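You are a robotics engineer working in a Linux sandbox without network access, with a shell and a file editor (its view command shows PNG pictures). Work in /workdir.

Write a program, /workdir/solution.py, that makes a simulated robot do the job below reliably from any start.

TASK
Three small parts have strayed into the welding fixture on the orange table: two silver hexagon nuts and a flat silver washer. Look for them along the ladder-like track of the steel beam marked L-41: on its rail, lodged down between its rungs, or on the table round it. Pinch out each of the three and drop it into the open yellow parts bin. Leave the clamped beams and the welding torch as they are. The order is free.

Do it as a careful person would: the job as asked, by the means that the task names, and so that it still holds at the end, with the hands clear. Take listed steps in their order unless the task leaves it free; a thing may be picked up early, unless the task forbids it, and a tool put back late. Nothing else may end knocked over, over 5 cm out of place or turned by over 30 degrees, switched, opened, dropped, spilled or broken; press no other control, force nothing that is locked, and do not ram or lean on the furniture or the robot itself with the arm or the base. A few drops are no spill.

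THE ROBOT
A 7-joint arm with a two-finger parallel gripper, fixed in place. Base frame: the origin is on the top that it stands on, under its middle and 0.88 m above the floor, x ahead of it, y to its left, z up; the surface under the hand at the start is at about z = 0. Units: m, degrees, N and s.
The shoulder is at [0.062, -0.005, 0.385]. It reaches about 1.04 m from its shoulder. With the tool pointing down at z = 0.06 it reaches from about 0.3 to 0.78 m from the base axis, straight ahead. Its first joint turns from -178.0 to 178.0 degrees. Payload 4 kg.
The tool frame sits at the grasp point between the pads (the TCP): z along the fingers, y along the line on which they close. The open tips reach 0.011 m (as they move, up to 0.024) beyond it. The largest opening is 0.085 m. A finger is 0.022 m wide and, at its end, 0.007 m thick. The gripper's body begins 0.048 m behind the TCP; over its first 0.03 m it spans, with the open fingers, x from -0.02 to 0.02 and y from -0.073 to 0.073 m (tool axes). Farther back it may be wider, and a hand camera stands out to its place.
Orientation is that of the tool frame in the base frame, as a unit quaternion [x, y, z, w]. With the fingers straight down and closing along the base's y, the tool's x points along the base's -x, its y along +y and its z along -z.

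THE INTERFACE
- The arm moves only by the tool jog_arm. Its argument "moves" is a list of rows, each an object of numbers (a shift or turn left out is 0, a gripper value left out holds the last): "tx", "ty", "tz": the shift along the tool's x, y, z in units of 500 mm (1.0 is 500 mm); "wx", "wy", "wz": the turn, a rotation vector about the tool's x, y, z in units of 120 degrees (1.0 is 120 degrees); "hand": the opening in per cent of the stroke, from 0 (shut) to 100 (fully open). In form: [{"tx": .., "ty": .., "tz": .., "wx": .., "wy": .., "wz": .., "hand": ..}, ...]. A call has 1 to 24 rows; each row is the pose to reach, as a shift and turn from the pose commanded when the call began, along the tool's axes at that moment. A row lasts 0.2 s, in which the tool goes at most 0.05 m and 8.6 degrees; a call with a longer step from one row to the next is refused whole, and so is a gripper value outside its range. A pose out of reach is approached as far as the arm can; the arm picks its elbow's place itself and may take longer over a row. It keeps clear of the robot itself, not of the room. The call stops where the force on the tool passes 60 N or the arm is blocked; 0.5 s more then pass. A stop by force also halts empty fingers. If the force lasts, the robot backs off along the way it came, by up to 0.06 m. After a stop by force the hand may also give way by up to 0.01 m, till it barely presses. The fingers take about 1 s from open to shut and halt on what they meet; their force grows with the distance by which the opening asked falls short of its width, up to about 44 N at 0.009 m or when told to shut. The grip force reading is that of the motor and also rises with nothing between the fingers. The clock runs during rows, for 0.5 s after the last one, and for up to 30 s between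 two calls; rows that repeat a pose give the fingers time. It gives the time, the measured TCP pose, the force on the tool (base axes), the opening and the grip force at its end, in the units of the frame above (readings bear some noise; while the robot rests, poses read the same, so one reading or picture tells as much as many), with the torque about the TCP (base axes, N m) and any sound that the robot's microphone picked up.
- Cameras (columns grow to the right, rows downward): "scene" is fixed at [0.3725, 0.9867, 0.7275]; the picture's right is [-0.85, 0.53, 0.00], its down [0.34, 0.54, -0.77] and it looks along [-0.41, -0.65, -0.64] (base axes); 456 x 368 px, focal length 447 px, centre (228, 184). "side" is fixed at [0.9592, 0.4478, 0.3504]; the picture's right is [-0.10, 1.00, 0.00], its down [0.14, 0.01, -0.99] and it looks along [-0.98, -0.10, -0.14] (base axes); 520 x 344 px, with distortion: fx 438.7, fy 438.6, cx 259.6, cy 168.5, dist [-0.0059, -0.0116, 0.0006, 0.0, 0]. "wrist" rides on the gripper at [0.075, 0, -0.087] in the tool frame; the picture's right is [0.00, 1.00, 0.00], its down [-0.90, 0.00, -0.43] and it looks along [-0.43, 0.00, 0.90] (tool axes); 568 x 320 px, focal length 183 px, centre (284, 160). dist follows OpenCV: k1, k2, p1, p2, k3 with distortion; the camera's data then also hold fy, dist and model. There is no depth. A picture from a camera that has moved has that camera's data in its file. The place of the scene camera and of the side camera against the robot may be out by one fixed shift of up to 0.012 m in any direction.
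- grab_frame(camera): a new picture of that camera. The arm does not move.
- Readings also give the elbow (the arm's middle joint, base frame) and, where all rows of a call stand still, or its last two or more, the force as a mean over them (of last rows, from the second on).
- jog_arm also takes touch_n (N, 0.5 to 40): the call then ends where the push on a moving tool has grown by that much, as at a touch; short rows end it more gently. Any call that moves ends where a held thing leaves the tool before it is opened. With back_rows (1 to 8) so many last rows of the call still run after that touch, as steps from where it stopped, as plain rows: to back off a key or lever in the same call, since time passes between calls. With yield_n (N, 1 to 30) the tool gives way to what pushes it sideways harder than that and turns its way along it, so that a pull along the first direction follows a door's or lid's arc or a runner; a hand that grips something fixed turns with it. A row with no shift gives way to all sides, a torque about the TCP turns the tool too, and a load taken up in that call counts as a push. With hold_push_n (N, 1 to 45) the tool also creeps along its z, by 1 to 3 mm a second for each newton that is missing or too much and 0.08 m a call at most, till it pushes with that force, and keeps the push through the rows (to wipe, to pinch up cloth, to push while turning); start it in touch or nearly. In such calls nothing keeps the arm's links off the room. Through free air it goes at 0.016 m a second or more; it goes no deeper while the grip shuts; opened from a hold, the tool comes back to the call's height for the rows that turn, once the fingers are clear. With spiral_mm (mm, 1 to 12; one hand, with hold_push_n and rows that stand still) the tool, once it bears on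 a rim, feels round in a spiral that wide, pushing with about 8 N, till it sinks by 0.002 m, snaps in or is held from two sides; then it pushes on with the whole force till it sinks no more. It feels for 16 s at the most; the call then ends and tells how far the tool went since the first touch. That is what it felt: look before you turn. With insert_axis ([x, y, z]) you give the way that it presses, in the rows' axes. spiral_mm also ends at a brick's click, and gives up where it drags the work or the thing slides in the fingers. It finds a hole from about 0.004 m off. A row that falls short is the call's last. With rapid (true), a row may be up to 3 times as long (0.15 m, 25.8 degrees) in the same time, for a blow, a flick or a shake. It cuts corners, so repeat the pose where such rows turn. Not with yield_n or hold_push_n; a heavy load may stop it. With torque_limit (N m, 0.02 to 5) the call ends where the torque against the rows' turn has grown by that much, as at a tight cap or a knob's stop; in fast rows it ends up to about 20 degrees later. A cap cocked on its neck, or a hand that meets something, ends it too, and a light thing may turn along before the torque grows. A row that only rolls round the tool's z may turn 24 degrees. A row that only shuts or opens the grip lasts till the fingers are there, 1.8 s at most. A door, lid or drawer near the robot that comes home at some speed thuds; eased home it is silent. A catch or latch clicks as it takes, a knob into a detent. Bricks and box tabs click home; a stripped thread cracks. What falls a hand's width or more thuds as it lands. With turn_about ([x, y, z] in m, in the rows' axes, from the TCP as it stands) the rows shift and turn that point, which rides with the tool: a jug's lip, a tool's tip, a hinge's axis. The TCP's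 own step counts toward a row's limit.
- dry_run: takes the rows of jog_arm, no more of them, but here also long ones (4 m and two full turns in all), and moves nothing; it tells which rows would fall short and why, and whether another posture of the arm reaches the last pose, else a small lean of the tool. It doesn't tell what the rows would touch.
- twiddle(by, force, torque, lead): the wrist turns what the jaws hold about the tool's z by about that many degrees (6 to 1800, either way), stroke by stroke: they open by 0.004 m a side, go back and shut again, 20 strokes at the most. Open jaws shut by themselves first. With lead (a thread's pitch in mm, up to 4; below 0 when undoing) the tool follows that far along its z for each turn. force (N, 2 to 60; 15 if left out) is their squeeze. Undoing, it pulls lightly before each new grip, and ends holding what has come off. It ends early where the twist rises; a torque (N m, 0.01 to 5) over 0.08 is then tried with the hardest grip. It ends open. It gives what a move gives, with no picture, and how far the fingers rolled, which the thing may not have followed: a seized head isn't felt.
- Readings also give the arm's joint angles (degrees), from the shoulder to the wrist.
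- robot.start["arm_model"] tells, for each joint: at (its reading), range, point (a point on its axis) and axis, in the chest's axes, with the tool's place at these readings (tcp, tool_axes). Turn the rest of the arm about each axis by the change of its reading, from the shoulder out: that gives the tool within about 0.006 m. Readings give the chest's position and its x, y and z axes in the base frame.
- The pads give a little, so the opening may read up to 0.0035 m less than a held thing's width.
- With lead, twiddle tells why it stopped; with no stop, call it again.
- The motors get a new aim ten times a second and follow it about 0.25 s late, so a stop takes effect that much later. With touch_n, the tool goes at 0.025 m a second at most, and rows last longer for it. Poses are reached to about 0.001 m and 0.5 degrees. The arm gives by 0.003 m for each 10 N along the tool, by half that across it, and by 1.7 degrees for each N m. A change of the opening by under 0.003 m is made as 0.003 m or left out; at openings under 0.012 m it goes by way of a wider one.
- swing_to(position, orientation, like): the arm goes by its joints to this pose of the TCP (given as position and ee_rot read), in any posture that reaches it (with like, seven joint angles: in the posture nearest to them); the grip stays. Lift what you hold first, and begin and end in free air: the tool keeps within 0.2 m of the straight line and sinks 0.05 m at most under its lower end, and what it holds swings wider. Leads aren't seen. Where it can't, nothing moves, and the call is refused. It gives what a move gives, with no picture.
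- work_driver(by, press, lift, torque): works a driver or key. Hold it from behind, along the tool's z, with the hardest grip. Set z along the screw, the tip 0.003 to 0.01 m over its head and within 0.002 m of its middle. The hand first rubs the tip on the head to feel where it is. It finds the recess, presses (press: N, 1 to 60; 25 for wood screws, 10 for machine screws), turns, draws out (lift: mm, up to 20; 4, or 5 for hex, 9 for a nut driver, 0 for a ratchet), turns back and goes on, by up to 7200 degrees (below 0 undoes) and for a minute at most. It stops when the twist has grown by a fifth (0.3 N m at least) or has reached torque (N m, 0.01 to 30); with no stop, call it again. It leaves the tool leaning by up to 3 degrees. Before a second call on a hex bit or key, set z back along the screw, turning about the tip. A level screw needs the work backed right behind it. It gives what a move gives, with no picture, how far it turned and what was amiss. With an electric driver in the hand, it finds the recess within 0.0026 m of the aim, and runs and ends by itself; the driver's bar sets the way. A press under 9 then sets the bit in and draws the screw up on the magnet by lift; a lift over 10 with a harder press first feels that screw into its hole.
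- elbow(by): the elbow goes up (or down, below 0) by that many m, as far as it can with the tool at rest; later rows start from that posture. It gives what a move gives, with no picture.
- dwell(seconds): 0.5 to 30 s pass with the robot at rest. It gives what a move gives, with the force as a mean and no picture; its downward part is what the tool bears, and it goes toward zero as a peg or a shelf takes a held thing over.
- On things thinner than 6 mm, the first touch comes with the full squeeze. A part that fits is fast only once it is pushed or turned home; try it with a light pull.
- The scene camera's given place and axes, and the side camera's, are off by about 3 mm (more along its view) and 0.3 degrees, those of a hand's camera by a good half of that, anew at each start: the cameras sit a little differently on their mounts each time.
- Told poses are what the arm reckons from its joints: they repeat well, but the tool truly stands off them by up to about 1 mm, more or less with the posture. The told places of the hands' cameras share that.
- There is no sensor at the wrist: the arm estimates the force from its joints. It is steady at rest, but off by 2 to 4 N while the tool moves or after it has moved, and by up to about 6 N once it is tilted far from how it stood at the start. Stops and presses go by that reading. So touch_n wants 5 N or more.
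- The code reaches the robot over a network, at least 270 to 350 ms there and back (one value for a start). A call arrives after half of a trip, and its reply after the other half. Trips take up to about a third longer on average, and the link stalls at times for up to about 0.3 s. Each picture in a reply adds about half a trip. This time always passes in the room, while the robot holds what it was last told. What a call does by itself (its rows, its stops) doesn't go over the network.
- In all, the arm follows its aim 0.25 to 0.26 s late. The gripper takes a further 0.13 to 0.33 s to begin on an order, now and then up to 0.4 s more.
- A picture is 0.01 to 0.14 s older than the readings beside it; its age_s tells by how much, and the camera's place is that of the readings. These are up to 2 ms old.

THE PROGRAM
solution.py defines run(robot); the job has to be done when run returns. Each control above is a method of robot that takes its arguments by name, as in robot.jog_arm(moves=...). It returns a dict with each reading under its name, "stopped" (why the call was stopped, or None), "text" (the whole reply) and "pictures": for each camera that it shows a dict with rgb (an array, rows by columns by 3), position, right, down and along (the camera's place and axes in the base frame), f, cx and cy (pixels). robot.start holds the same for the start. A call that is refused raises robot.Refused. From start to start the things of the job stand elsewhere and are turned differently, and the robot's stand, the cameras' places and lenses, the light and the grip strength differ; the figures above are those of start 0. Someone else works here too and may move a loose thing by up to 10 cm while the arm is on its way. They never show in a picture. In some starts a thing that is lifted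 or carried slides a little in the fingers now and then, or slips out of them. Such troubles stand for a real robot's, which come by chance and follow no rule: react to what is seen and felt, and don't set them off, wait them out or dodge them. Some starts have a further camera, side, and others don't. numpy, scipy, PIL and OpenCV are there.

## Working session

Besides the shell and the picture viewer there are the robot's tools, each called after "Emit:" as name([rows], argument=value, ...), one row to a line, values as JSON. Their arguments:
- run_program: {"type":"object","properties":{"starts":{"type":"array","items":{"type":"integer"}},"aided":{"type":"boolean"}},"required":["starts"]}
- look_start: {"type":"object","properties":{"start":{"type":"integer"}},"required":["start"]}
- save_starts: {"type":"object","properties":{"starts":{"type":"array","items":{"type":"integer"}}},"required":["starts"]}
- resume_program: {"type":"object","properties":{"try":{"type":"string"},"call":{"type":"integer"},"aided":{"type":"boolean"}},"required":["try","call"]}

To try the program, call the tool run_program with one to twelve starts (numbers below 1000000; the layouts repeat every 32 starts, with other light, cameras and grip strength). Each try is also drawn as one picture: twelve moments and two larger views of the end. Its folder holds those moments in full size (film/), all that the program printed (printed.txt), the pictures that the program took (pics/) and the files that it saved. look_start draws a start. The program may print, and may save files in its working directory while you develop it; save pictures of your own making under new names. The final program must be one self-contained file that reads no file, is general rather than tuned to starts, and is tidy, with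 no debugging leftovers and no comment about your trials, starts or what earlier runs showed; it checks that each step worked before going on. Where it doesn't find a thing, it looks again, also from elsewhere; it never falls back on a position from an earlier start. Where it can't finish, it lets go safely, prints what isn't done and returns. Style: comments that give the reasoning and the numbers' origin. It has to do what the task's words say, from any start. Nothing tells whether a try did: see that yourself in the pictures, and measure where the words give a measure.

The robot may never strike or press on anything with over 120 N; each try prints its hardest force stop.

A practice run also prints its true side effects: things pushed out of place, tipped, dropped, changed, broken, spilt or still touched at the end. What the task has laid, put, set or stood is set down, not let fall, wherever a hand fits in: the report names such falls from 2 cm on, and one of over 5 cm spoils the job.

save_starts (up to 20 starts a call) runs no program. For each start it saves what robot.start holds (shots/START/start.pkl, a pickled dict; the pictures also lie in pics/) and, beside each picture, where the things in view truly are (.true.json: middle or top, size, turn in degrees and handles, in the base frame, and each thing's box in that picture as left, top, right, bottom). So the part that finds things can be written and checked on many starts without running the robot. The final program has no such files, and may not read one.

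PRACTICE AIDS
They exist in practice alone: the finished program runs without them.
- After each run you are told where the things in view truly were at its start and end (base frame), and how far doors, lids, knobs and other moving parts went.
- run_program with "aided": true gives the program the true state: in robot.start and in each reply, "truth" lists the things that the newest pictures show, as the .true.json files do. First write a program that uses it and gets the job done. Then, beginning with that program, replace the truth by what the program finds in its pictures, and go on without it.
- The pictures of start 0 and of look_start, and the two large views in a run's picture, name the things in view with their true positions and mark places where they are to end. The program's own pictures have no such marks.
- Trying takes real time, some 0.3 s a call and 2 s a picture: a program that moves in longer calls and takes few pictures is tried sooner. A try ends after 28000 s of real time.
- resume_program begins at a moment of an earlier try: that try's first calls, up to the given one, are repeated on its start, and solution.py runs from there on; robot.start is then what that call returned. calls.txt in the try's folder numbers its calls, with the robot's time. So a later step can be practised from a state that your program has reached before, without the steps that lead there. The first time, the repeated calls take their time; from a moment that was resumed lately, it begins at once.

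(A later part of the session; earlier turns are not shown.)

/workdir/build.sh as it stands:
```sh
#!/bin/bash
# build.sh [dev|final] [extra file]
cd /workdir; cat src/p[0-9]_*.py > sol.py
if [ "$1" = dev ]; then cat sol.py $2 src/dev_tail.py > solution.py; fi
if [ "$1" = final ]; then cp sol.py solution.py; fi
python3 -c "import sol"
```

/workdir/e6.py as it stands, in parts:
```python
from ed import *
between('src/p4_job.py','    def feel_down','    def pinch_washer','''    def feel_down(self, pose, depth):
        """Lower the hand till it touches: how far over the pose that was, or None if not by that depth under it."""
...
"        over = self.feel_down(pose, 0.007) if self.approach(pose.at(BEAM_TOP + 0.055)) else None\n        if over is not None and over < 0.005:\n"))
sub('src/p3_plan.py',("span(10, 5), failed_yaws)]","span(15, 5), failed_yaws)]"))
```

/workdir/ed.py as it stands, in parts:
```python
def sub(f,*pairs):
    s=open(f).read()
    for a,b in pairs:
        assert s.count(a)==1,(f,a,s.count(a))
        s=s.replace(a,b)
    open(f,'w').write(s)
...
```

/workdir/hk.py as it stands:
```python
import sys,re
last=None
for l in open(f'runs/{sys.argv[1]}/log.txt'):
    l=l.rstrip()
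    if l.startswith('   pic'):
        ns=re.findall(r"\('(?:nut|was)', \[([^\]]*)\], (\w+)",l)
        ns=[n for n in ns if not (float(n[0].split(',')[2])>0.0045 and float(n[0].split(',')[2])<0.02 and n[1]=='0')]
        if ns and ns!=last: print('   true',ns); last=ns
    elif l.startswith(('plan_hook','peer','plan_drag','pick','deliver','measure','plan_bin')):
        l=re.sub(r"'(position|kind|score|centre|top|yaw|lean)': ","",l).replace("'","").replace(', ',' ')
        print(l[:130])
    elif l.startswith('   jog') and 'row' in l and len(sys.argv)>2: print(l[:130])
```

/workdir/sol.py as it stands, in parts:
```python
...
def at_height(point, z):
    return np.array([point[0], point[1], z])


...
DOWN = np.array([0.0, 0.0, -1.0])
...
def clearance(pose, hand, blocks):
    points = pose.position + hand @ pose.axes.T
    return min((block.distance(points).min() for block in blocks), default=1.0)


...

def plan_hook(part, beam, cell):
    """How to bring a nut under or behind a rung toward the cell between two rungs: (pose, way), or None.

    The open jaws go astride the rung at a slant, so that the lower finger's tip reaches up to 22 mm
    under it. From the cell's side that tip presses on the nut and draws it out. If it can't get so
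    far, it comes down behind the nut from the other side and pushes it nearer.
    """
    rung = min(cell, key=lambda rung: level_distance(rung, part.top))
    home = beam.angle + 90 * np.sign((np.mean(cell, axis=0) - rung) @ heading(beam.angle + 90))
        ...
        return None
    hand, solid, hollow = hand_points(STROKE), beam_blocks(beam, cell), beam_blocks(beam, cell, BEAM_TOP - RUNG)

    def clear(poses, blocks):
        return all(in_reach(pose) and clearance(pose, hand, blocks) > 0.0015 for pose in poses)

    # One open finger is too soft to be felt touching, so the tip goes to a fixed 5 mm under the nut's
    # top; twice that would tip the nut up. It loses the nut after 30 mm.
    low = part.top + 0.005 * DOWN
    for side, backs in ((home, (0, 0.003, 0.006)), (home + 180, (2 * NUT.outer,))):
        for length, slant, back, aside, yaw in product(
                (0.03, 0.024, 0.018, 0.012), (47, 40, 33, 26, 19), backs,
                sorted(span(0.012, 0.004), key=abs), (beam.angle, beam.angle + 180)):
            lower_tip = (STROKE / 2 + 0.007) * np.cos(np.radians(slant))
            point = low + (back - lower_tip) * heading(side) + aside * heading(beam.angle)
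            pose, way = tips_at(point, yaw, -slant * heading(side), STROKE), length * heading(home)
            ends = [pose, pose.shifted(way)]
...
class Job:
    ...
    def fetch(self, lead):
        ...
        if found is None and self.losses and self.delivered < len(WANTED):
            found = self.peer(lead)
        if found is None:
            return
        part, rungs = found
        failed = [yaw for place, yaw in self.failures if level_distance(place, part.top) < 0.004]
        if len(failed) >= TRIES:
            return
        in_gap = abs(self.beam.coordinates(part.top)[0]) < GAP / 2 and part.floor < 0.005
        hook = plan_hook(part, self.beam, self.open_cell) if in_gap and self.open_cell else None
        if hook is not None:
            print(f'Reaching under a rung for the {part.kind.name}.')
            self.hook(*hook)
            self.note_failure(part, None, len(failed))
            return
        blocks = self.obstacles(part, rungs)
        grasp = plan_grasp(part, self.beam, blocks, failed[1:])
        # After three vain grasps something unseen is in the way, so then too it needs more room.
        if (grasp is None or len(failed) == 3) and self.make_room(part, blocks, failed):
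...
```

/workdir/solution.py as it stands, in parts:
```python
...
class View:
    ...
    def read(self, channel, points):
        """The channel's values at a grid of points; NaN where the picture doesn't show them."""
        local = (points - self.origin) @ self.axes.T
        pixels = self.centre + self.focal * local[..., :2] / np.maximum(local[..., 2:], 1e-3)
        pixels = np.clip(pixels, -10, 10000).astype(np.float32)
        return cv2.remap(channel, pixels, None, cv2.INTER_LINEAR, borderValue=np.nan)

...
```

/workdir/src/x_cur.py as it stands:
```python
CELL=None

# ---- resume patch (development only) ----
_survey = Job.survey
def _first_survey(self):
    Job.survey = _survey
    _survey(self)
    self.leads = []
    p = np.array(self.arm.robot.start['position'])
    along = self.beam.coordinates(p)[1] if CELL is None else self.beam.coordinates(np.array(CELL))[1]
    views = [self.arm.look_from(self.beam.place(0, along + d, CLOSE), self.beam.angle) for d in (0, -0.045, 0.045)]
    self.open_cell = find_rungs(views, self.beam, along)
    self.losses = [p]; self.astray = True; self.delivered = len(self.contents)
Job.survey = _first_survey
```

```bash
cd /workdir && awk '/^plan_hook/{n++} n==2||n==8{print}' runs/032_start54/log.txt | grep "jog\|hook" | head -11 | cut -c1-210;  awk '/^plan_hook/{n++} n==8{print}' runs/032_start54/log.txt | grep "jog\|hook" | head -11 | cut -c1-210
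```

```text
plan_hook [{'position': [0.2473, 0.5504, 0.0467], 'yaw': 0.0, 'lean': [-0.0, 47.0, -0.0]}, [0.0, -0.03, 0.0]] 0.0s
   jog 92 1 {} 85.0 t 279.0 [0.3607, 0.4276, 0.1828] F [-1.0, 0.7, -0.7] 0.0853 0.2 [53, 42, -2, 88, 2, 50, 34]  
   jog 93 18 {}  t 284.2 [0.2478, 0.5164, 0.1746] F [0.4, 0.4, 0.3] 0.0853 0.1 [18, 64, -60, 125, -30, -32, -6]  
   jog 94 3 {'touch_n': 8}  t 288.5 [0.2469, 0.5172, 0.0866] F [-1.7, 1.2, 1.7] 0.0853 0.0 [19, 80, -56, 123, -19, -41, -5]  
   jog 95 2 {'touch_n': 8}  t 290.4 [0.2466, 0.5288, 0.0748] F [-1.3, -0.3, 2.4] 0.0853 0.1 [20, 81, -56, 121, -18, -41, -5] ose now lies on the row's line, as far along as the tool got 
   jog 96 7 {}  t 292.7 [0.2476, 0.4961, 0.0876] F [0.5, 1.5, 1.0] 0.0853 0.1 [16, 80, -56, 126, -16, -42, -6]  
   jog 97 3 {}  t 294.1 [0.2471, 0.4966, 0.1752] F [-2.2, 0.6, 1.7] 0.0853 0.1 [15, 64, -61, 128, -28, -34, -7]  
hook None 10.1s
   jog 98 6 {}  t 297.2 [0.1728, 0.5243, 0.1831] F [1.4, -0.9, 1.8] 0.0853 0.0 [97, 47, 34, 86, -29, 57, -55]  
   jog 100 6 {}  t 300.8 [0.1652, 0.3043, 0.1821] F [-0.4, 1.2, 1.3] 0.0853 0.0 [86, 25, 20, 128, -17, 29, -53]  
   jog 102 2 {}  t 302.5 [0.1645, 0.3754, 0.1823] F [1.1, 0.6, -0.4] 0.0853 0.0 [89, 31, 20, 116, -17, 37, -58]  
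plan_hook [{'position': [0.248, 0.5454, 0.0467], 'yaw': 0.0, 'lean': [-0.0, 47.0, -0.0]}, [0.0, -0.03, 0.0]] 0.0s
   jog 264 1 {} 85.0 t 573.3 [0.3608, 0.3752, 0.1837] F [3.4, 2.5, 0.5] 0.0853 0.1 [13, 80, -96, 96, -100, -95, 160]  
   jog 265 18 {}  t 577.7 [0.2477, 0.5131, 0.1749] F [-1.7, 1.0, 2.6] 0.0853 0.1 [13, 103, -100, 125, -52, -72, 43]  
   jog 266 3 {'touch_n': 8}  t 582.1 [0.2482, 0.5119, 0.0869] F [-0.8, 1.5, 1.4] 0.0853 0.0 [9, 108, -85, 123, -38, -62, 41]  
   jog 267 2 {'touch_n': 8}  t 584.8 [0.2486, 0.5459, 0.0553] F [0.5, 0.7, 2.1] 0.0853 0.1 [13, 108, -81, 117, -34, -57, 38]  
   jog 268 5 {'touch_n': 20}  t 586.6 [0.2482, 0.545, 0.0489] F [0.1, -0.8, 4.6] 0.0856 0.1 [13, 109, -80, 116, -33, -57, 38]  
   jog 269 8 {'touch_n': 20}  t 589.0 [0.2481, 0.5148, 0.0452] F [1.6, 0.7, 4.3] 0.0856 0.1 [9, 107, -76, 121, -31, -55, 34]  
   jog 270 7 {}  t 591.2 [0.248, 0.4824, 0.086] F [-0.7, 1.6, 2.6] 0.0853 0.0 [6, 102, -78, 128, -35, -57, 33]  
   jog 271 3 {}  t 592.8 [0.2479, 0.4827, 0.175] F [0.8, 1.3, 1.7] 0.0853 0.1 [7, 90, -88, 130, -49, -58, 32]  
hook None 9.9s
   jog 272 6 {}  t 595.1 [0.159, 0.4484, 0.183] F [0.6, 1.8, 0.1] 0.0853 0.1 [37, 69, -83, 100, -110, -80, 45]  
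```

```bash
cd /workdir && cat > /tmp/e.py <<'EOF'
from ed import *
sub('src/p3_plan.py',('def plan_hook(part, beam, cell):','def plan_hook(part, beam, cell, room):'),
('clearance(pose, hand, blocks) > 0.0015 for pose in poses','clearance(pose, hand, blocks) > room for pose in poses'),
('low = part.top + 0.005 * DOWN','low = at_height(part.top, part.kind.height - 0.005)'))
sub('src/p4_job.py',('''part.floor < 0.005
        hook = plan_hook(part, self.beam, self.open_cell) if in_gap and self.open_cell else None
''','''part.floor < 0.01
        # A rung's place is known to about 3 mm, so each vain go leaves it more room.
        room = 0.0015 + 0.002 * len(failed)
        hook = plan_hook(part, self.beam, self.open_cell, room) if in_gap and self.open_cell else None
'''))
EOF
PYTHONPATH=. python3 /tmp/e.py; ./build.sh dev src/x_cur.py; awk 'length>120' sol.py; python3 hk.py 025_start10 | tail -12;  python3 hk.py 025_start28 | tail -30; grep -n "left the tool" runs/025_start10/log.txt runs/025_start28/log.txt | cut -c1-150; cat runs/025_start28/printed.txt | head; cat src/x_drop.py
```

```text
measure [{nut [0.3489 -0.2352 0.0064] 157.3127} [0.0 -0.0] [. . .]] 0.1s
pick True 7.7s
   true [('0.291, -0.245, 0.004', '0')]
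measure [{nut [0.2901 -0.2449 0.0075] 154.369} [-0.0 0.0] [. . .]] 0.2s
plan_bin_slide None 0.0s
plan_drag [{[0.2928 -0.2449 0.0331] 269.75 [-20.9998 0.0916 0.0]} [0.05 -0.0002 0.0]] 1.2s
   true [('0.32, -0.246, 0.004', '0')]
measure [{nut [0.3194 -0.2455 0.0065] 168.5346} [-0.0 0.0] [. . .]] 0.1s
pick True 10.4s
   true [('0.364, -0.273, 0.004', '0')]
measure None 0.0s
measure None 0.0s
   true [('0.235, 0.4, 0.004', '0'), ('0.202, 0.565, 0.074', '0'), ('0.192, 0.265, 0.071', '0')]
measure [{washer [0.1927 0.2654 0.0707] 126.0662} [0.0012 -0.0002] [. . . .]] 0.1s
pick False 48.3s
   true [('0.235, 0.4, 0.004', '0'), ('0.202, 0.565, 0.074', '0'), ('0.187, 0.359, 0.071', '0')]
measure [{washer [0.1883 0.3589 0.0728] 130.2995} [-0.0 -0.0] [. . .]] 0.2s
pick True 13.9s
   true [('0.235, 0.4, 0.004', '0'), ('0.202, 0.565, 0.074', '0'), ('0.054, 0.752, 0.152', '8')]
   true [('0.235, 0.4, 0.004', '0'), ('0.202, 0.565, 0.074', '0'), ('0.054, 0.753, 0.113', '8')]
deliver True 10.7s
   true [('0.235, 0.4, 0.004', '0'), ('0.202, 0.565, 0.074', '0')]
measure [{nut [0.2035 0.5657 0.0777] 127.6289} [0.0 0.0] [. . .]] 0.1s
pick True 6.8s
   true [('0.235, 0.4, 0.004', '0'), ('0.165, 0.685, 0.004', '180')]
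measure [{nut [0.1601 0.6846 0.0117] 85.1895} [-0.0005 0.0] [. . .]] 0.0s
plan_bin_slide [-0.032 0.0 0.0] 0.0s
measure [{nut [0.161 0.6846 0.0113] 86.4922} [0.0 -0.0] [. .]] 0.0s
plan_drag None 9.5s
measure [{nut [0.2368 0.4001 0.0075] 199.7566} [-0.0 0.0] [. . .]] 0.1s
pick True 10.0s
   true [('0.019, 0.794, 0.155', '11'), ('0.165, 0.685, 0.004', '180')]
   true [('0.021, 0.795, 0.115', '12'), ('0.165, 0.685, 0.004', '180')]
   true [('0.021, 0.811, 0.012', '90'), ('0.165, 0.685, 0.004', '180')]
measure [{nut [0.1611 0.6839 0.0146] 86.241} [0.0 -0.0] [. .]] 0.0s
plan_drag None 8.2s
measure [{nut [0.1628 0.6852 0.0064] 84.9846} [0.0016 0.0001] [. . .]] 0.0s
plan_drag None 8.0s
measure [{nut [0.1603 0.6853 0.0084] 84.5816} [-0.0008 -0.0004] [. . .]] 0.0s
plan_drag None 8.8s
   true [('0.051, 0.811, 0.012', '90'), ('0.165, 0.685, 0.004', '180')]
runs/025_start10/log.txt:142:   jog 97 2 {'touch_n': 6}  t 166.5 [0.5683, 0.032, 0.0636] F [-0.5, -1.6, -1.2] 0.0 27.2 [4, 53, 1, 94, -1, 33, -86] ng 
runs/025_start10/log.txt:168:   jog 113 15 {}  t 194.9 [0.3572, -0.2288, 0.1752] F [-0.7, -2.7, -0.2] 0.0 34.0 [-39, 28, 2, 123, -9, 26, -42] ng left 
runs/025_start10/log.txt:220:   jog 145 16 {}  t 256.8 [0.3261, -0.2426, 0.1738] F [-0.1, -2.1, -1.2] 0.0 33.9 [-32, 30, 11, 118, -4, 36, -45] ng left
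runs/025_start28/log.txt:194:   jog 137 2 {'touch_n': 6}  t 264.5 [0.0232, 0.7884, 0.0843] F [1.0, -1.9, -0.2] 0.0 30.6 [94, 76, 6, 34, -7, 54, -90] n
The jaws found no washer.
The nut slipped out of the fingers.
Sliding the bin off the nut.
The hand has no room at the nut.
The nut slipped out of the fingers.
The hand has no room at the nut.
The hand has no room at the nut.
The hand has no room at the nut.
Not done: only 2 of the three parts are known to be in the bin.


# ---- stress: drop each part once on its way ----
import random as _rnd
_S = {'drops': 0, 'armed': None, 'seen': 0, 'done': []}
_mv = Arm.move
class _Dropper:
    def __init__(s, r): s.r = r; s.start = r.start; s.Refused = r.Refused
    def __getattr__(s, n): return getattr(s.r, n)
    def jog_arm(s, moves, **k):
        if _S['armed'] is not None and len(moves) > 1:
            if _S['armed'] < len(moves):
                i = _S['armed']; moves = [dict(m) for m in moves[:i + 3]]; moves[i]['hand'] = 36.0; _S['armed'] = None
                o = dict(s.r.jog_arm(moves=moves, **k)); o['stopped'] = 'FORCED: left the tool'
                return o
            _S['armed'] -= len(moves)
        o = s.r.jog_arm(moves=moves, **k)
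        if 'left the' in (o['stopped'] or ''): _S['armed'] = None
        return o
_init = Arm.__init__
def _i(self, robot):
    _init(self, _Dropper(robot)); _rnd.seed(int(abs(robot.start['position'][0]) * 1e5) + SEED)
Arm.__init__ = _i
_grip = Arm.grip
def _g(self, opening):
    _grip(self, opening)
    holding = self.reading['grasp_force'] > 1 and self.opening > 0.005
    if holding and _S['drops'] < DROPS and (WASHER_TOO or opening == 0) and _rnd.random() < CHANCE:
        _S['armed'] = _rnd.randint(*ROWS); _S['drops'] += 1
    else: _S['armed'] = None
Arm.grip = _g
```

```bash
cd /workdir && grep -n -A6 "pick True 6.8s" runs/025_start28/log.txt | cut -c1-200; sed -n 60,72p runs/025_start28/calls.txt; grep -n -B3 -A3 "jog 145 16" runs/025_start10/log.txt | cut -c1-200; grep "find_rungs" runs/025_start10/log.txt
```

```text
124:pick True 6.8s
125-   jog 91 24 {}  t 160.9 [0.1673, 0.6541, 0.1735] F [1.0, -1.2, 1.0] 0.0188 39.4 [57, 63, -34, 59, 10, 58, 62]  
126-   jog 92 6 {}  t 163.0 [0.1552, 0.6796, 0.1754] F [0.1, -1.4, 1.0] 0.0188 39.3 [53, 69, -46, 55, 17, 59, 101]  
127-   jog 93 2 {'touch_n': 8}  t 167.2 [0.1552, 0.6776, 0.1106] F [1.0, -2.3, 1.6] 0.0188 40.2 [53, 74, -45, 56, 18, 54, 102]  
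128-   jog 94 1 {} 24.0 t 168.7 [0.1552, 0.6777, 0.1108] F [0.9, -2.3, 1.8] 0.0244 0.1 [53, 74, -45, 56, 18, 54, 102]  
129-   jog 95 2 {}  t 170.0 [0.1553, 0.6774, 0.1748] F [0.4, -3.0, 0.3] 0.0244 0.2 [53, 69, -46, 55, 17, 60, 101]  
130-WALLDROP [0.1449, 0.6846, 0.004] {'position': [0.155, 0.679, 0.1102], 'yaw': 180.5, 'lean': [-25.1212, 13.7813, 0.0]}
60 100.0 s jog_arm
61 101.5 s jog_arm
62 101.8 s grab_frame
63 105.4 s jog_arm
64 108.3 s jog_arm
65 109.8 s jog_arm
66 111.2 s dwell
67 112.6 s dwell
68 116.6 s jog_arm
69 117.9 s jog_arm
70 118.3 s grab_frame
71 121.0 s jog_arm
72 121.5 s grab_frame
217-   jog 144 1 {} 0.0 t 255.0 [0.3216, -0.2455, 0.0255] F [0.1, -0.9, -0.4] 0.0164 41.9 [-36, 52, 6, 119, -7, 13, -43]  
218-pick True 10.4s
219-plan_release {'position': [0.5656, 0.0528, 0.0639], 'yaw': -83.5, 'lean': [0.0, 0.0, 0.0]} 0.0s
220:   jog 145 16 {}  t 256.8 [0.3261, -0.2426, 0.1738] F [-0.1, -2.1, -1.2] 0.0 33.9 [-32, 30, 11, 118, -4, 36, -45] ng left the tool; the commanded pose is now the measured one 
221-   jog 146 14 {}  t 260.4 [0.6001, 0.0944, 0.2831] F [-1.7, -1.6, -1.3] 0.0 33.4 [14, 38, 8, 75, -5, 67, -89]  
222-   pic 147 #45 [('nut', [0.364, -0.273, 0.004], 0), ('par', [0.609, 0.037, 0.063], 0), ('nut', [0.552, 0.007, 0.008], 0), ('was', [0.608, 0.035, 0.005], 0)]
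223-fit_bin {'centre': [0.6073, 0.0394, 0.0], 'angle': 6.5, 'score': 0.9725} 0.3s
find_rungs [-0.1002, 0.0698] 0.0s
find_rungs [-0.0427, 0.1283] 0.0s
find_rungs [-0.0615, 0.1095] 0.0s
```

Emit:
resume_program(try="025_start10", call=145, aided=true)

```text
start 10: the program ran to its end; ended at 793 s after 250 calls; force stops 0; side effects: none; picture: runs/033_start10/film.png
truly, at the start (base frame, m): nut middle [0.35, -0.235, 0.004], turned 180.0 degrees; parts bin middle [0.609, 0.037, 0.063], turned -84.0 degrees; nut middle [0.515, -0.202, 0.074], turned 180.0 degrees; washer middle [0.215, -0.192, 0.071], turned 180.0 degrees
truly, at the end (base frame, m): nut middle [0.554, 0.048, 0.008], turned -28.0 degrees; parts bin middle [0.609, 0.037, 0.063], turned -83.0 degrees; nut middle [0.551, 0.006, 0.008], turned 168.0 degrees; washer middle [0.608, 0.035, 0.005], turned -174.0 degrees; steel beam workpiece middle [0.365, -0.222, 0.045], turned 180.0 degrees; side pusher pad middle [0.115, -0.307, 0.05], slid to 0.001 (shut -0.022, open 0.003); side pusher pad middle [0.575, -0.307, 0.05], slid to 0.001 (shut -0.022, open 0.003); steel beam workpiece middle [0.365, -0.572, 0.045], turned 180.0 degrees
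truly, parts that move: side pusher pad slides from -22 (shut) to 3 (open) mm: 1 at the start, 1 to 1 on the way, 1 at the end; clamp piston rod slides from -4 (shut) to 50 (open) mm: -0.1 at the start, -0.1 to -0.1 on the way, -0.1 at the end; toggle clamp arm turns from -3 (shut) to 78 (open) degrees: -0.1 at the start, -0.1 to -0.1 on the way, -0.1 at the end; side pusher valve lever turns from -50 (shut) to 50 (open) degrees: 50 at the start, 50 to 50 on the way, 50 at the end; welding torch trigger slides from 0 (shut) to 4 (open) mm: -0 at the start, -0 to -0 on the way, -0 at the end
Drawing the nut into the open.
Drawing the nut into the open.
Drawing the nut into the open.
The hand has no room at the nut.
Drawing the nut into the open.
Drawing the nut into the open.
Done: both nuts and the washer lie in the bin.
```

```bash
cd /workdir && python3 hk.py 033_start10
```

```text
   true [('0.364, -0.273, 0.004', '0')]
measure None 0.1s
peer [{nut [0.3668 -0.2746 0.008] 0.0} [[0.2473 -0.2431 0.0] [0.4193 -0.2431 0.0]]] 23.0s
plan_bin_slide None 0.0s
plan_drag [{[0.3651 -0.2555 0.0338] 275.0 [0.8716 -9.9619 0.0]} [-0.02 0.0 0.0]] 13.1s
   true [('0.363, -0.273, 0.004', '0')]
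peer [{nut [0.366 -0.2747 0.008] 0.0} [[0.2473 -0.2431 0.0] [0.4193 -0.2431 0.0]]] 22.4s
plan_bin_slide None 0.0s
plan_drag [{[0.366 -0.2565 0.0338] 450.0 [-0.0 -10.0 0.0]} [-0.02 0.0 0.0]] 12.4s
peer [{nut [0.3661 -0.2747 0.008] 0.0} [[0.2473 -0.2431 0.0] [0.4193 -0.2431 0.0]]] 23.1s
plan_bin_slide None 0.0s
plan_drag [{[0.3661 -0.2565 0.0338] 270.0 [-0.0 -10.0 0.0]} [-0.02 0.0 0.0]] 12.8s
peer [{nut [0.3664 -0.2744 0.008] 0.0} [[0.2473 -0.2431 0.0] [0.4193 -0.2431 0.0]]] 26.3s
plan_bin_slide None 0.0s
plan_drag None 12.9s
peer [{nut [0.3641 -0.274 0.008] 0.0} [[0.2473 -0.2431 0.0] [0.4193 -0.2431 0.0]]] 25.5s
plan_bin_slide None 0.0s
plan_drag [{[0.3641 -0.2578 0.0331] 450.0 [-0.0 -5.0 0.0]} [-0.02 0.0 0.0]] 13.3s
   true [('0.345, -0.272, 0.004', '0')]
peer [{nut [0.3474 -0.2728 0.008] 0.0} [[0.2473 -0.2431 0.0] [0.4193 -0.2431 0.0]]] 25.3s
plan_hook None 0.0s
plan_bin_slide None 0.0s
plan_drag [{[0.3474 -0.2577 0.0331] 270.0 [-0.0 -5.0 0.0]} [0.0 0.02 0.0]] 12.5s
   true [('0.345, -0.261, 0.008', '90')]
measure [{nut [0.3446 -0.2605 0.0181] 210.8737} [-0.0023 -0.0017] [. . . .]] 0.1s
plan_hook None 0.0s
pick True 15.6s
   true [('0.565, 0.042, 0.157', '79')]
   true [('0.565, 0.042, 0.116', '80')]
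deliver True 19.1s
```

Emit:
resume_program(try="025_start28", call=95, aided=true)

```text
start 28: the program ran to its end; ended at 810 s after 279 calls; force stops 0; side effects: none; picture: runs/034_start28/film.png
truly, at the start (base frame, m): nut middle [0.235, 0.4, 0.004], turned -90.0 degrees; parts bin middle [0.053, 0.793, 0.063], turned 1.0 degrees; nut middle [0.202, 0.565, 0.074], turned -90.0 degrees; washer middle [0.192, 0.265, 0.071], turned -90.0 degrees; steel beam workpiece middle [0.222, 0.415, 0.045], turned -90.0 degrees; side pusher pad middle [0.307, 0.625, 0.05], slid to 0.001 (shut -0.022, open 0.003); side pusher pad middle [0.307, 0.165, 0.05], slid to 0.001 (shut -0.022, open 0.003)
truly, at the end (base frame, m): nut middle [0.063, 0.814, 0.008], turned -45.0 degrees; parts bin middle [0.058, 0.793, 0.063], turned 0.0 degrees; nut middle [0.165, 0.685, 0.004], turned 87.0 degrees; washer middle [0.058, 0.753, 0.005], turned -91.0 degrees; toggle clamp arm middle [0.131, 0.995, 0.133], turned to -0.1 degrees (shut -3.0, open 78.0); clamp piston rod middle [0.04, 0.995, 0.088], slid to -0.0001 (shut -0.004, open 0.05); side pusher pad middle [0.307, 0.625, 0.05], slid to 0.001 (shut -0.022, open 0.003); steel beam workpiece middle [0.222, 0.415, 0.045], turned -90.0 degrees
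truly, parts that move: side pusher pad slides from -22 (shut) to 3 (open) mm: 1 at the start, 0.8 to 1 on the way, 1 at the end; toggle clamp arm turns from -3 (shut) to 78 (open) degrees: -0.1 at the start, -0.1 to -0.1 on the way, -0.1 at the end; clamp piston rod slides from -4 (shut) to 50 (open) mm: -0.1 at the start, -0.1 to -0.1 on the way, -0.1 at the end; welding torch trigger slides from 0 (shut) to 4 (open) mm: -0 at the start, -0 to -0 on the way, -0 at the end; toggle clamp arm turns from -3 (shut) to 78 (open) degrees: -0.1 at the start, -0.1 to -0.1 on the way, -0.1 at the end; toggle clamp arm turns from -3 (shut) to 78 (open) degrees: -0.1 at the start, -0.1 to -0.1 on the way, -0.1 at the end
Sliding the bin off the nut.
The hand has no room at the nut.
The nut slipped out of the fingers.
The hand has no room at the nut.
The hand has no room at the nut.
The hand has no room at the nut.
The hand has no room at the nut.
The hand has no room at the nut.
The hand has no room at the nut.
Not done: only 2 of the three parts are known to be in the bin.
```

```bash
cd /workdir && ./build.sh final && awk 'length>120' solution.py; wc -l solution.py; python3 -m pyflakes solution.py 2>&1 | head -5; python3 - <<'EOF'
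import ast,re
s=open('/workdir/solution.py').read(); t=ast.parse(s)
names=set()
for n in ast.walk(t):
    if isinstance(n,(ast.FunctionDef,ast.ClassDef)): names.add(n.name)
    if isinstance(n,ast.Name) and isinstance(n.ctx,ast.Store): names.add(n.id)
    if isinstance(n,ast.Attribute) and isinstance(n.ctx,ast.Store): names.add(n.attr)
    if isinstance(n,ast.arg): names.add(n.arg)
print([n for n in names if len(re.findall(r'\b'+n+r'\b',s))<2])
print([l.strip() for l in s.split('\n') if re.search(r'truth|open\(|pickle|trial|\bruns? \d|start \d|TODO',l)])
EOF
rm -rf src_v35; cp -r src src_v35; cat sm.py | head -40
```

```text
1275 solution.py
python3.13: No module named pyflakes
['run']
[]
import sys,glob,re
for d in sorted(glob.glob(f'runs/{sys.argv[1]}_*'),key=lambda d:int(d.split('start')[1])):
    L=open(d+'/log.txt').read().split('\n'); out=[]
    for l in L:
        m=re.search(r"'score': ([-\d.]+)",l)
        if l.startswith('fit_bin'): out.append('B%02.0f'%(100*float(m[1])))
        if l.startswith('fit_beam'): out.append('b%02.0f'%(100*float(m[1])))
        if l.startswith('find_rungs'): out.append(l.split(' ',1)[1].rsplit(' ',1)[0])
        if l.startswith('measure'): out.append('M'+(m[1].split('.')[0] if m else 'None'))
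        if l.startswith('parts_in_bin'): out.append('n%d'%(l.count('[')-1))
        if l.startswith('plan_grasp') and "'lean': [0.0, 0.0, 0.0]" not in l: out.append('LEAN' if 'lean' in l else 'NOPLAN')
        if 'left the tool' in l or 'thud' in l: out.append('LOST')
        if 'Traceback' in l: out.append('CRASH')
    print(d.split('start')[1],' '.join(out))
```

Emit:
run_program(starts=[76,77,78,79,80,81,82,83,84,85,86,87])

```text
start 76: the program ran to its end; ended at 189 s after 94 calls; force stops 0; side effects: none; picture: runs/035_start76/film.png
truly, at the start (base frame, m): nut middle [0.235, 0.4, 0.004], turned -90.0 degrees; parts bin middle [0.001, 0.765, 0.063], turned 138.0 degrees; nut middle [0.202, 0.565, 0.074], turned -90.0 degrees; washer middle [0.192, 0.265, 0.071], turned -90.0 degrees
truly, at the end (base frame, m): nut middle [-0.037, 0.687, 0.008], turned -120.0 degrees; parts bin middle [0.001, 0.765, 0.063], turned 138.0 degrees; nut middle [-0.016, 0.805, 0.012], turned -5.0 degrees; washer middle [0.013, 0.754, 0.005], turned 48.0 degrees; steel beam workpiece middle [0.222, 0.415, 0.045], turned -90.0 degrees; side pusher pad middle [0.307, 0.625, 0.05], slid to 0.001 (shut -0.022, open 0.003); side pusher pad middle [0.307, 0.165, 0.05], slid to 0.001 (shut -0.022, open 0.003); steel beam workpiece middle [0.572, 0.415, 0.045], turned -90.0 degrees
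truly, parts that move: side pusher pad slides from -22 (shut) to 3 (open) mm: 1 at the start, 1 to 1 on the way, 1 at the end; toggle clamp arm turns from -3 (shut) to 78 (open) degrees: -0.1 at the start, -0.1 to -0.1 on the way, -0.1 at the end; clamp piston rod slides from -4 (shut) to 50 (open) mm: -0.1 at the start, -0.1 to -0.1 on the way, -0.1 at the end; side pusher valve lever turns from -50 (shut) to 50 (open) degrees: 50 at the start, 50 to 50 on the way, 50 at the end
Done: both nuts and the washer lie in the bin.

start 77: the program ran to its end; ended at 159 s after 88 calls; force stops 0; side effects: none; picture: runs/035_start77/film.png
truly, at the start (base frame, m): nut middle [0.235, 0.4, 0.004], turned -90.0 degrees; parts bin middle [0.006, 0.625, 0.063], turned 32.0 degrees; nut middle [0.202, 0.565, 0.074], turned -90.0 degrees; washer middle [0.192, 0.265, 0.071], turned -90.0 degrees
truly, at the end (base frame, m): nut middle [-0.043, 0.671, 0.008], turned -8.0 degrees; parts bin middle [0.006, 0.625, 0.063], turned 32.0 degrees; nut middle [0.026, 0.59, 0.008], turned -58.0 degrees; washer middle [0.006, 0.626, 0.005], turned -58.0 degrees; steel beam workpiece middle [0.221, 0.415, 0.045], turned -90.0 degrees; side pusher pad middle [0.307, 0.625, 0.05], slid to 0.001 (shut -0.022, open 0.003)
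truly, parts that move: side pusher pad slides from -22 (shut) to 3 (open) mm: 1 at the start, 1 to 1 on the way, 1 at the end; toggle clamp arm turns from -3 (shut) to 78 (open) degrees: -0.1 at the start, -0.1 to -0.1 on the way, -0.1 at the end; clamp piston rod slides from -4 (shut) to 50 (open) mm: -0.1 at the start, -0.1 to -0.1 on the way, -0.1 at the end; welding torch trigger slides from 0 (shut) to 4 (open) mm: -0 at the start, -0 to -0 on the way, -0 at the end; side pusher valve lever turns from -50 (shut) to 50 (open) degrees: 50 at the start, 50 to 50 on the way, 50 at the end
Done: both nuts and the washer lie in the bin.

start 78: the program ran to its end; ended at 230 s after 118 calls; force stops 0; side effects: none; picture: runs/035_start78/film.png
truly, at the start (base frame, m): nut middle [0.235, 0.4, 0.004], turned -90.0 degrees; parts bin middle [0.007, 0.54, 0.063], turned -176.0 degrees; nut middle [0.202, 0.565, 0.074], turned -90.0 degrees; washer middle [0.192, 0.265, 0.071], turned -90.0 degrees; steel beam workpiece middle [0.222, 0.415, 0.045], turned -90.0 degrees; side pusher pad middle [0.307, 0.165, 0.05], slid to 0.001 (shut -0.022, open 0.003); steel beam workpiece middle [0.572, 0.415, 0.045], turned -90.0 degrees; side pusher pad middle [0.307, 0.625, 0.05], slid to 0.001 (shut -0.022, open 0.003)
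truly, at the end (base frame, m): nut middle [-0.019, 0.598, 0.008], turned -56.0 degrees; parts bin middle [0.007, 0.54, 0.063], turned -176.0 degrees; nut middle [0.009, 0.575, 0.008], turned -47.0 degrees; washer middle [0.007, 0.541, 0.005], turned -87.0 degrees; steel beam workpiece middle [0.222, 0.415, 0.045], turned -90.0 degrees
truly, parts that move: side pusher pad slides from -22 (shut) to 3 (open) mm: 1 at the start, 1 to 1 on the way, 1 at the end; toggle clamp arm turns from -3 (shut) to 78 (open) degrees: -0.1 at the start, -0.1 to -0.1 on the way, -0.1 at the end; clamp piston rod slides from -4 (shut) to 50 (open) mm: -0.1 at the start, -0.1 to -0.1 on the way, -0.1 at the end; side pusher valve lever turns from -50 (shut) to 50 (open) degrees: 50 at the start, 50 to 50 on the way, 50 at the end
The nut slipped out of the fingers.
The nut slipped out of the fingers.
Done: both nuts and the washer lie in the bin.

start 79: the program ran to its end; ended at 498 s after 272 calls; force stops 0; side effects: none; picture: runs/035_start79/film.png
truly, at the start (base frame, m): nut middle [0.235, 0.4, 0.004], turned -90.0 degrees; parts bin middle [0.031, 0.637, 0.063], turned 173.0 degrees; nut middle [0.202, 0.565, 0.074], turned -90.0 degrees; washer middle [0.192, 0.265, 0.071], turned -90.0 degrees; steel beam workpiece middle [0.221, 0.415, 0.045], turned -90.0 degrees; side pusher pad middle [0.307, 0.165, 0.05], slid to 0.001 (shut -0.022, open 0.003); side pusher pad middle [0.307, 0.625, 0.05], slid to 0.001 (shut -0.022, open 0.003); steel beam workpiece middle [0.571, 0.415, 0.045], turned -90.0 degrees
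truly, at the end (base frame, m): nut middle [0.22, 0.479, 0.008], turned -68.0 degrees; parts bin middle [0.031, 0.637, 0.063], turned 173.0 degrees; nut middle [-0.013, 0.686, 0.008], turned -115.0 degrees; washer middle [0.031, 0.637, 0.005], turned -97.0 degrees; steel beam workpiece middle [0.221, 0.415, 0.045], turned -90.0 degrees; steel beam workpiece middle [0.571, 0.415, 0.045], turned -90.0 degrees; side pusher pad middle [0.307, 0.625, 0.05], slid to 0.001 (shut -0.022, open 0.003); side pusher pad middle [0.657, 0.165, 0.05], slid to 0.001 (shut -0.022, open 0.003)
truly, parts that move: side pusher pad slides from -22 (shut) to 3 (open) mm: 1 at the start, 1 to 1 on the way, 1 at the end; toggle clamp arm turns from -3 (shut) to 78 (open) degrees: -0.1 at the start, -0.1 to -0.1 on the way, -0.1 at the end; clamp piston rod slides from -4 (shut) to 50 (open) mm: -0.1 at the start, -0.1 to -0.1 on the way, -0.1 at the end; side pusher valve lever turns from -50 (shut) to 50 (open) degrees: 50 at the start, 50 to 50 on the way, 50 at the end; toggle clamp arm turns from -3 (shut) to 78 (open) degrees: -0.1 at the start, -0.1 to -0.1 on the way, -0.1 at the end; toggle clamp arm turns from -3 (shut) to 78 (open) degrees: -0.1 at the start, -0.1 to -0.1 on the way, -0.1 at the end; welding torch trigger slides from 0 (shut) to 4 (open) mm: -0 at the start, -0 to -0 on the way, -0 at the end
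The nut slipped out of the fingers.
Not done: only 2 of the three parts are known to be in the bin.

start 80: the program ran to its end; ended at 171 s after 88 calls; force stops 0; side effects: none; picture: runs/035_start80/film.png
truly, at the start (base frame, m): nut middle [0.235, 0.4, 0.004], turned -90.0 degrees; parts bin middle [0.006, 0.721, 0.063], turned -100.0 degrees; nut middle [0.202, 0.565, 0.074], turned -90.0 degrees; washer middle [0.192, 0.265, 0.071], turned -90.0 degrees; steel beam workpiece middle [0.222, 0.415, 0.045], turned -90.0 degrees
truly, at the end (base frame, m): nut middle [-0.056, 0.731, 0.008], turned -164.0 degrees; parts bin middle [0.006, 0.721, 0.063], turned -100.0 degrees; nut middle [-0.03, 0.702, 0.012], turned 48.0 degrees; washer middle [0.003, 0.708, 0.005], turned -10.0 degrees; clamp piston rod middle [0.04, 0.995, 0.088], slid to -0.0001 (shut -0.004, open 0.05); toggle clamp arm middle [0.131, 0.995, 0.133], turned to -0.1 degrees (shut -3.0, open 78.0); side pusher pad middle [0.307, 0.625, 0.05], slid to 0.001 (shut -0.022, open 0.003); steel beam workpiece middle [0.222, 0.415, 0.045], turned -90.0 degrees
truly, parts that move: side pusher pad slides from -22 (shut) to 3 (open) mm: 1 at the start, 1 to 1 on the way, 1 at the end; clamp piston rod slides from -4 (shut) to 50 (open) mm: -0.1 at the start, -0.1 to -0.1 on the way, -0.1 at the end; toggle clamp arm turns from -3 (shut) to 78 (open) degrees: -0.1 at the start, -0.1 to -0.1 on the way, -0.1 at the end; welding torch trigger slides from 0 (shut) to 4 (open) mm: -0 at the start, -0 to -0 on the way, -0 at the end
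Done: both nuts and the washer lie in the bin.

start 81: the program ran to its end; ended at 203 s after 123 calls; force stops 0; side effects: none; picture: runs/035_start81/film.png
truly, at the start (base frame, m): nut middle [0.235, 0.45, 0.004], turned -90.0 degrees; parts bin middle [0.043, 0.687, 0.063], turned -164.0 degrees; nut middle [0.202, 0.615, 0.074], turned -90.0 degrees; washer middle [0.192, 0.315, 0.071], turned -90.0 degrees; side pusher pad middle [0.307, 0.215, 0.05], slid to 0.001 (shut -0.022, open 0.003); steel beam workpiece middle [0.221, 0.465, 0.045], turned -90.0 degrees
truly, at the end (base frame, m): nut middle [0.027, 0.734, 0.008], turned 99.0 degrees; parts bin middle [0.043, 0.687, 0.063], turned -164.0 degrees; nut middle [0.019, 0.702, 0.008], turned -75.0 degrees; washer middle [0.045, 0.687, 0.005], turned -76.0 degrees; steel beam workpiece middle [0.221, 0.465, 0.045], turned -90.0 degrees; side pusher pad middle [0.307, 0.675, 0.05], slid to 0.001 (shut -0.022, open 0.003); clamp piston rod middle [0.04, 1.045, 0.088], slid to -0.0001 (shut -0.004, open 0.05)
truly, parts that move: side pusher pad slides from -22 (shut) to 3 (open) mm: 1 at the start, 1 to 1 on the way, 1 at the end; toggle clamp arm turns from -3 (shut) to 78 (open) degrees: -0.1 at the start, -0.1 to -0.1 on the way, -0.1 at the end; clamp piston rod slides from -4 (shut) to 50 (open) mm: -0.1 at the start, -0.1 to -0.1 on the way, -0.1 at the end; welding torch trigger slides from 0 (shut) to 4 (open) mm: -0 at the start, -0 to -0 on the way, -0 at the end; side pusher valve lever turns from -50 (shut) to 50 (open) degrees: 50 at the start, 50 to 50 on the way, 50 at the end
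The jaws found no washer.
Done: both nuts and the washer lie in the bin.

start 82: the program ran to its end; ended at 198 s after 99 calls; force stops 0; side effects: none; picture: runs/035_start82/film.png
truly, at the start (base frame, m): nut middle [0.235, 0.45, 0.004], turned -90.0 degrees; parts bin middle [0.02, 0.641, 0.063], turned -25.0 degrees; nut middle [0.202, 0.615, 0.074], turned -90.0 degrees; washer middle [0.192, 0.315, 0.071], turned -90.0 degrees; steel beam workpiece middle [0.222, 0.465, 0.045], turned -90.0 degrees
truly, at the end (base frame, m): nut middle [-0.014, 0.596, 0.008], turned 16.0 degrees; parts bin middle [0.02, 0.641, 0.063], turned -25.0 degrees; nut middle [0.02, 0.598, 0.008], turned 65.0 degrees; washer middle [0.019, 0.64, 0.005], turned -114.0 degrees; steel beam workpiece middle [0.222, 0.465, 0.045], turned -90.0 degrees; side pusher pad middle [0.307, 0.675, 0.05], slid to 0.001 (shut -0.022, open 0.003)
truly, parts that move: side pusher pad slides from -22 (shut) to 3 (open) mm: 1 at the start, 1 to 1 on the way, 1 at the end; toggle clamp arm turns from -3 (shut) to 78 (open) degrees: -0.1 at the start, -0.1 to -0.1 on the way, -0.1 at the end; clamp piston rod slides from -4 (shut) to 50 (open) mm: -0.1 at the start, -0.1 to -0.1 on the way, -0.1 at the end; side pusher valve lever turns from -50 (shut) to 50 (open) degrees: 50 at the start, 50 to 50 on the way, 50 at the end
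Done: both nuts and the washer lie in the bin.

start 83: the program ran to its end; ended at 663 s after 332 calls; force stops 0; side effects: none; picture: runs/035_start83/film.png
truly, at the start (base frame, m): nut middle [0.235, 0.4, 0.004], turned -90.0 degrees; parts bin middle [0.004, 0.55, 0.063], turned -66.0 degrees; nut middle [0.202, 0.565, 0.074], turned -90.0 degrees; washer middle [0.192, 0.265, 0.071], turned -90.0 degrees; steel beam workpiece middle [0.222, 0.415, 0.045], turned -90.0 degrees
truly, at the end (base frame, m): nut middle [0.216, 0.462, 0.004], turned 173.0 degrees; parts bin middle [0.004, 0.55, 0.063], turned -66.0 degrees; nut middle [-0.035, 0.533, 0.008], turned 24.0 degrees; washer middle [0.005, 0.549, 0.005], turned 24.0 degrees; steel beam workpiece middle [0.222, 0.415, 0.045], turned -90.0 degrees; side pusher pad middle [0.307, 0.165, 0.05], slid to 0.001 (shut -0.022, open 0.003); steel beam workpiece middle [0.572, 0.415, 0.045], turned -90.0 degrees; welding torch trigger middle [0.38, 0.025, 0.017], slid to -0.0 (shut 0.0, open 0.004); side pusher pad middle [0.657, 0.165, 0.05], slid to 0.001 (shut -0.022, open 0.003); welding torch middle [0.369, -0.013, 0.016], turned -50.0 degrees
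truly, parts that move: side pusher pad slides from -22 (shut) to 3 (open) mm: 1 at the start, 1 to 1 on the way, 1 at the end; toggle clamp arm turns from -3 (shut) to 78 (open) degrees: -0.1 at the start, -0.1 to -0.1 on the way, -0.1 at the end; clamp piston rod slides from -4 (shut) to 50 (open) mm: -0.1 at the start, -0.1 to -0.1 on the way, -0.1 at the end; side pusher valve lever turns from -50 (shut) to 50 (open) degrees: 50 at the start, 50 to 50 on the way, 50 at the end; welding torch trigger slides from 0 (shut) to 4 (open) mm: -0 at the start, -0 to -0 on the way, -0 at the end
The nut slipped out of the fingers.
Reaching under a rung for the nut.
The hand has no room at the nut.
The nut no longer shows where it was.
The hand has no room at the nut.
The hand has no room at the nut.
Drawing the nut into the open.
The hand has no room at the nut.
Reaching under a rung for the nut.
The hand has no room at the nut.
Drawing the nut into the open.
Reaching under a rung for the nut.
The hand has no room at the nut.
Not done: only 2 of the three parts are known to be in the bin.

start 84: the program ran to its end; ended at 247 s after 137 calls; force stops 0; side effects: none; picture: runs/035_start84/film.png
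truly, at the start (base frame, m): nut middle [0.235, 0.45, 0.004], turned -90.0 degrees; parts bin middle [0.025, 0.492, 0.063], turned 19.0 degrees; nut middle [0.202, 0.615, 0.074], turned -90.0 degrees; washer middle [0.192, 0.315, 0.071], turned -90.0 degrees
truly, at the end (base frame, m): nut middle [0.025, 0.357, 0.012], turned 12.0 degrees; parts bin middle [-0.005, 0.415, 0.063], turned 23.0 degrees; nut middle [-0.006, 0.37, 0.008], turned -68.0 degrees; washer middle [-0.005, 0.416, 0.005], turned -67.0 degrees; steel beam workpiece middle [0.222, 0.465, 0.045], turned -90.0 degrees
truly, parts that move: side pusher pad slides from -22 (shut) to 3 (open) mm: 1 at the start, 1 to 1 on the way, 1 at the end; toggle clamp arm turns from -3 (shut) to 78 (open) degrees: -0.1 at the start, -0.1 to -0.1 on the way, -0.1 at the end; clamp piston rod slides from -4 (shut) to 50 (open) mm: -0.1 at the start, -0.1 to -0.1 on the way, -0.1 at the end; welding torch trigger slides from 0 (shut) to 4 (open) mm: -0 at the start, -0 to -0 on the way, -0 at the end; side pusher valve lever turns from -50 (shut) to 50 (open) degrees: 50 at the start, 50 to 50 on the way, 50 at the end
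The nut slipped out of the fingers.
Drawing the nut into the open.
Done: both nuts and the washer lie in the bin.

start 85: the program ran to its end; ended at 156 s after 84 calls; force stops 0; side effects: none; picture: runs/035_start85/film.png
truly, at the start (base frame, m): nut middle [0.235, 0.4, 0.004], turned -90.0 degrees; parts bin middle [-0.002, 0.518, 0.063], turned -118.0 degrees; nut middle [0.202, 0.565, 0.074], turned -90.0 degrees; washer middle [0.192, 0.265, 0.071], turned -90.0 degrees; steel beam workpiece middle [0.221, 0.415, 0.045], turned -90.0 degrees; side pusher pad middle [0.307, 0.165, 0.05], slid to 0.001 (shut -0.022, open 0.003)
truly, at the end (base frame, m): nut middle [-0.029, 0.581, 0.012], turned -32.0 degrees; parts bin middle [-0.002, 0.518, 0.063], turned -118.0 degrees; nut middle [-0.037, 0.537, 0.008], turned -69.0 degrees; washer middle [0.002, 0.518, 0.005], turned -28.0 degrees; steel beam workpiece middle [0.221, 0.415, 0.045], turned -90.0 degrees; side pusher pad middle [0.307, 0.165, 0.05], slid to 0.001 (shut -0.022, open 0.003); steel beam workpiece middle [0.571, 0.415, 0.045], turned -90.0 degrees
truly, parts that move: side pusher pad slides from -22 (shut) to 3 (open) mm: 1 at the start, 1 to 1 on the way, 1 at the end; toggle clamp arm turns from -3 (shut) to 78 (open) degrees: -0.1 at the start, -0.1 to -0.1 on the way, -0.1 at the end; clamp piston rod slides from -4 (shut) to 50 (open) mm: -0.1 at the start, -0.1 to -0.1 on the way, -0.1 at the end; welding torch trigger slides from 0 (shut) to 4 (open) mm: -0 at the start, -0 to -0 on the way, -0 at the end
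The nut slipped out of the fingers.
Done: both nuts and the washer lie in the bin.

start 86: the program ran to its end; ended at 177 s after 97 calls; force stops 0; side effects: none; picture: runs/035_start86/film.png
truly, at the start (base frame, m): nut middle [0.235, 0.45, 0.004], turned -90.0 degrees; parts bin middle [-0.008, 0.751, 0.063], turned -151.0 degrees; nut middle [0.202, 0.615, 0.074], turned -90.0 degrees; washer middle [0.192, 0.315, 0.071], turned -90.0 degrees
truly, at the end (base frame, m): nut middle [-0.043, 0.754, 0.008], turned 141.0 degrees; parts bin middle [-0.008, 0.751, 0.063], turned -151.0 degrees; nut middle [0.03, 0.742, 0.012], turned -123.0 degrees; washer middle [-0.003, 0.777, 0.005], turned -61.0 degrees; clamp piston rod middle [0.04, 1.045, 0.088], slid to -0.0001 (shut -0.004, open 0.05); toggle clamp arm middle [0.131, 1.045, 0.133], turned to -0.1 degrees (shut -3.0, open 78.0); steel beam workpiece middle [0.221, 0.465, 0.045], turned -90.0 degrees; side pusher pad middle [0.307, 0.675, 0.05], slid to 0.001 (shut -0.022, open 0.003)
truly, parts that move: side pusher pad slides from -22 (shut) to 3 (open) mm: 1 at the start, 1 to 1 on the way, 1 at the end; clamp piston rod slides from -4 (shut) to 50 (open) mm: -0.1 at the start, -0.1 to -0.1 on the way, -0.1 at the end; toggle clamp arm turns from -3 (shut) to 78 (open) degrees: -0.1 at the start, -0.1 to -0.1 on the way, -0.1 at the end; side pusher valve lever turns from -50 (shut) to 50 (open) degrees: 50 at the start, 50 to 50 on the way, 50 at the end
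Done: both nuts and the washer lie in the bin.

start 87: the program ran to its end; ended at 312 s after 167 calls; force stops 0; side effects: none; picture: runs/035_start87/film.png
truly, at the start (base frame, m): nut middle [0.235, 0.4, 0.004], turned -90.0 degrees; parts bin middle [-0.019, 0.766, 0.063], turned 179.0 degrees; nut middle [0.202, 0.565, 0.074], turned -90.0 degrees; washer middle [0.192, 0.265, 0.071], turned -90.0 degrees; steel beam workpiece middle [0.221, 0.415, 0.045], turned -90.0 degrees
truly, at the end (base frame, m): nut middle [-0.009, 0.791, 0.008], turned -154.0 degrees; parts bin middle [-0.019, 0.766, 0.063], turned 179.0 degrees; nut middle [-0.009, 0.812, 0.008], turned -165.0 degrees; washer middle [-0.035, 0.789, 0.005], turned 88.0 degrees; side pusher pad middle [0.307, 0.165, 0.05], slid to 0.001 (shut -0.022, open 0.003); steel beam workpiece middle [0.221, 0.415, 0.045], turned -90.0 degrees; welding torch trigger middle [0.38, 0.025, 0.017], slid to -0.0 (shut 0.0, open 0.004); welding torch middle [0.369, -0.013, 0.016], turned -50.0 degrees; steel beam workpiece middle [0.571, 0.415, 0.045], turned -90.0 degrees; welding torch nozzle middle [0.334, -0.153, 0.016], turned -50.0 degrees; side pusher pad middle [0.307, 0.625, 0.05], slid to 0.001 (shut -0.022, open 0.003)
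truly, parts that move: side pusher pad slides from -22 (shut) to 3 (open) mm: 1 at the start, 1 to 1 on the way, 1 at the end; clamp piston rod slides from -4 (shut) to 50 (open) mm: -0.1 at the start, -0.1 to -0.1 on the way, -0.1 at the end; toggle clamp arm turns from -3 (shut) to 78 (open) degrees: -0.1 at the start, -0.1 to -0.1 on the way, -0.1 at the end; side pusher valve lever turns from -50 (shut) to 50 (open) degrees: 50 at the start, 50 to 50 on the way, 50 at the end; welding torch trigger slides from 0 (shut) to 4 (open) mm: -0 at the start, -0 to -0 on the way, -0 at the end; toggle clamp arm turns from -3 (shut) to 78 (open) degrees: -0.1 at the start, -0.1 to -0.1 on the way, -0.1 at the end; toggle clamp arm turns from -3 (shut) to 78 (open) degrees: -0.1 at the start, -0.1 to -0.1 on the way, -0.1 at the end
The jaws found no washer.
All three parts were put into the bin, where only 2 can be told apart.
```

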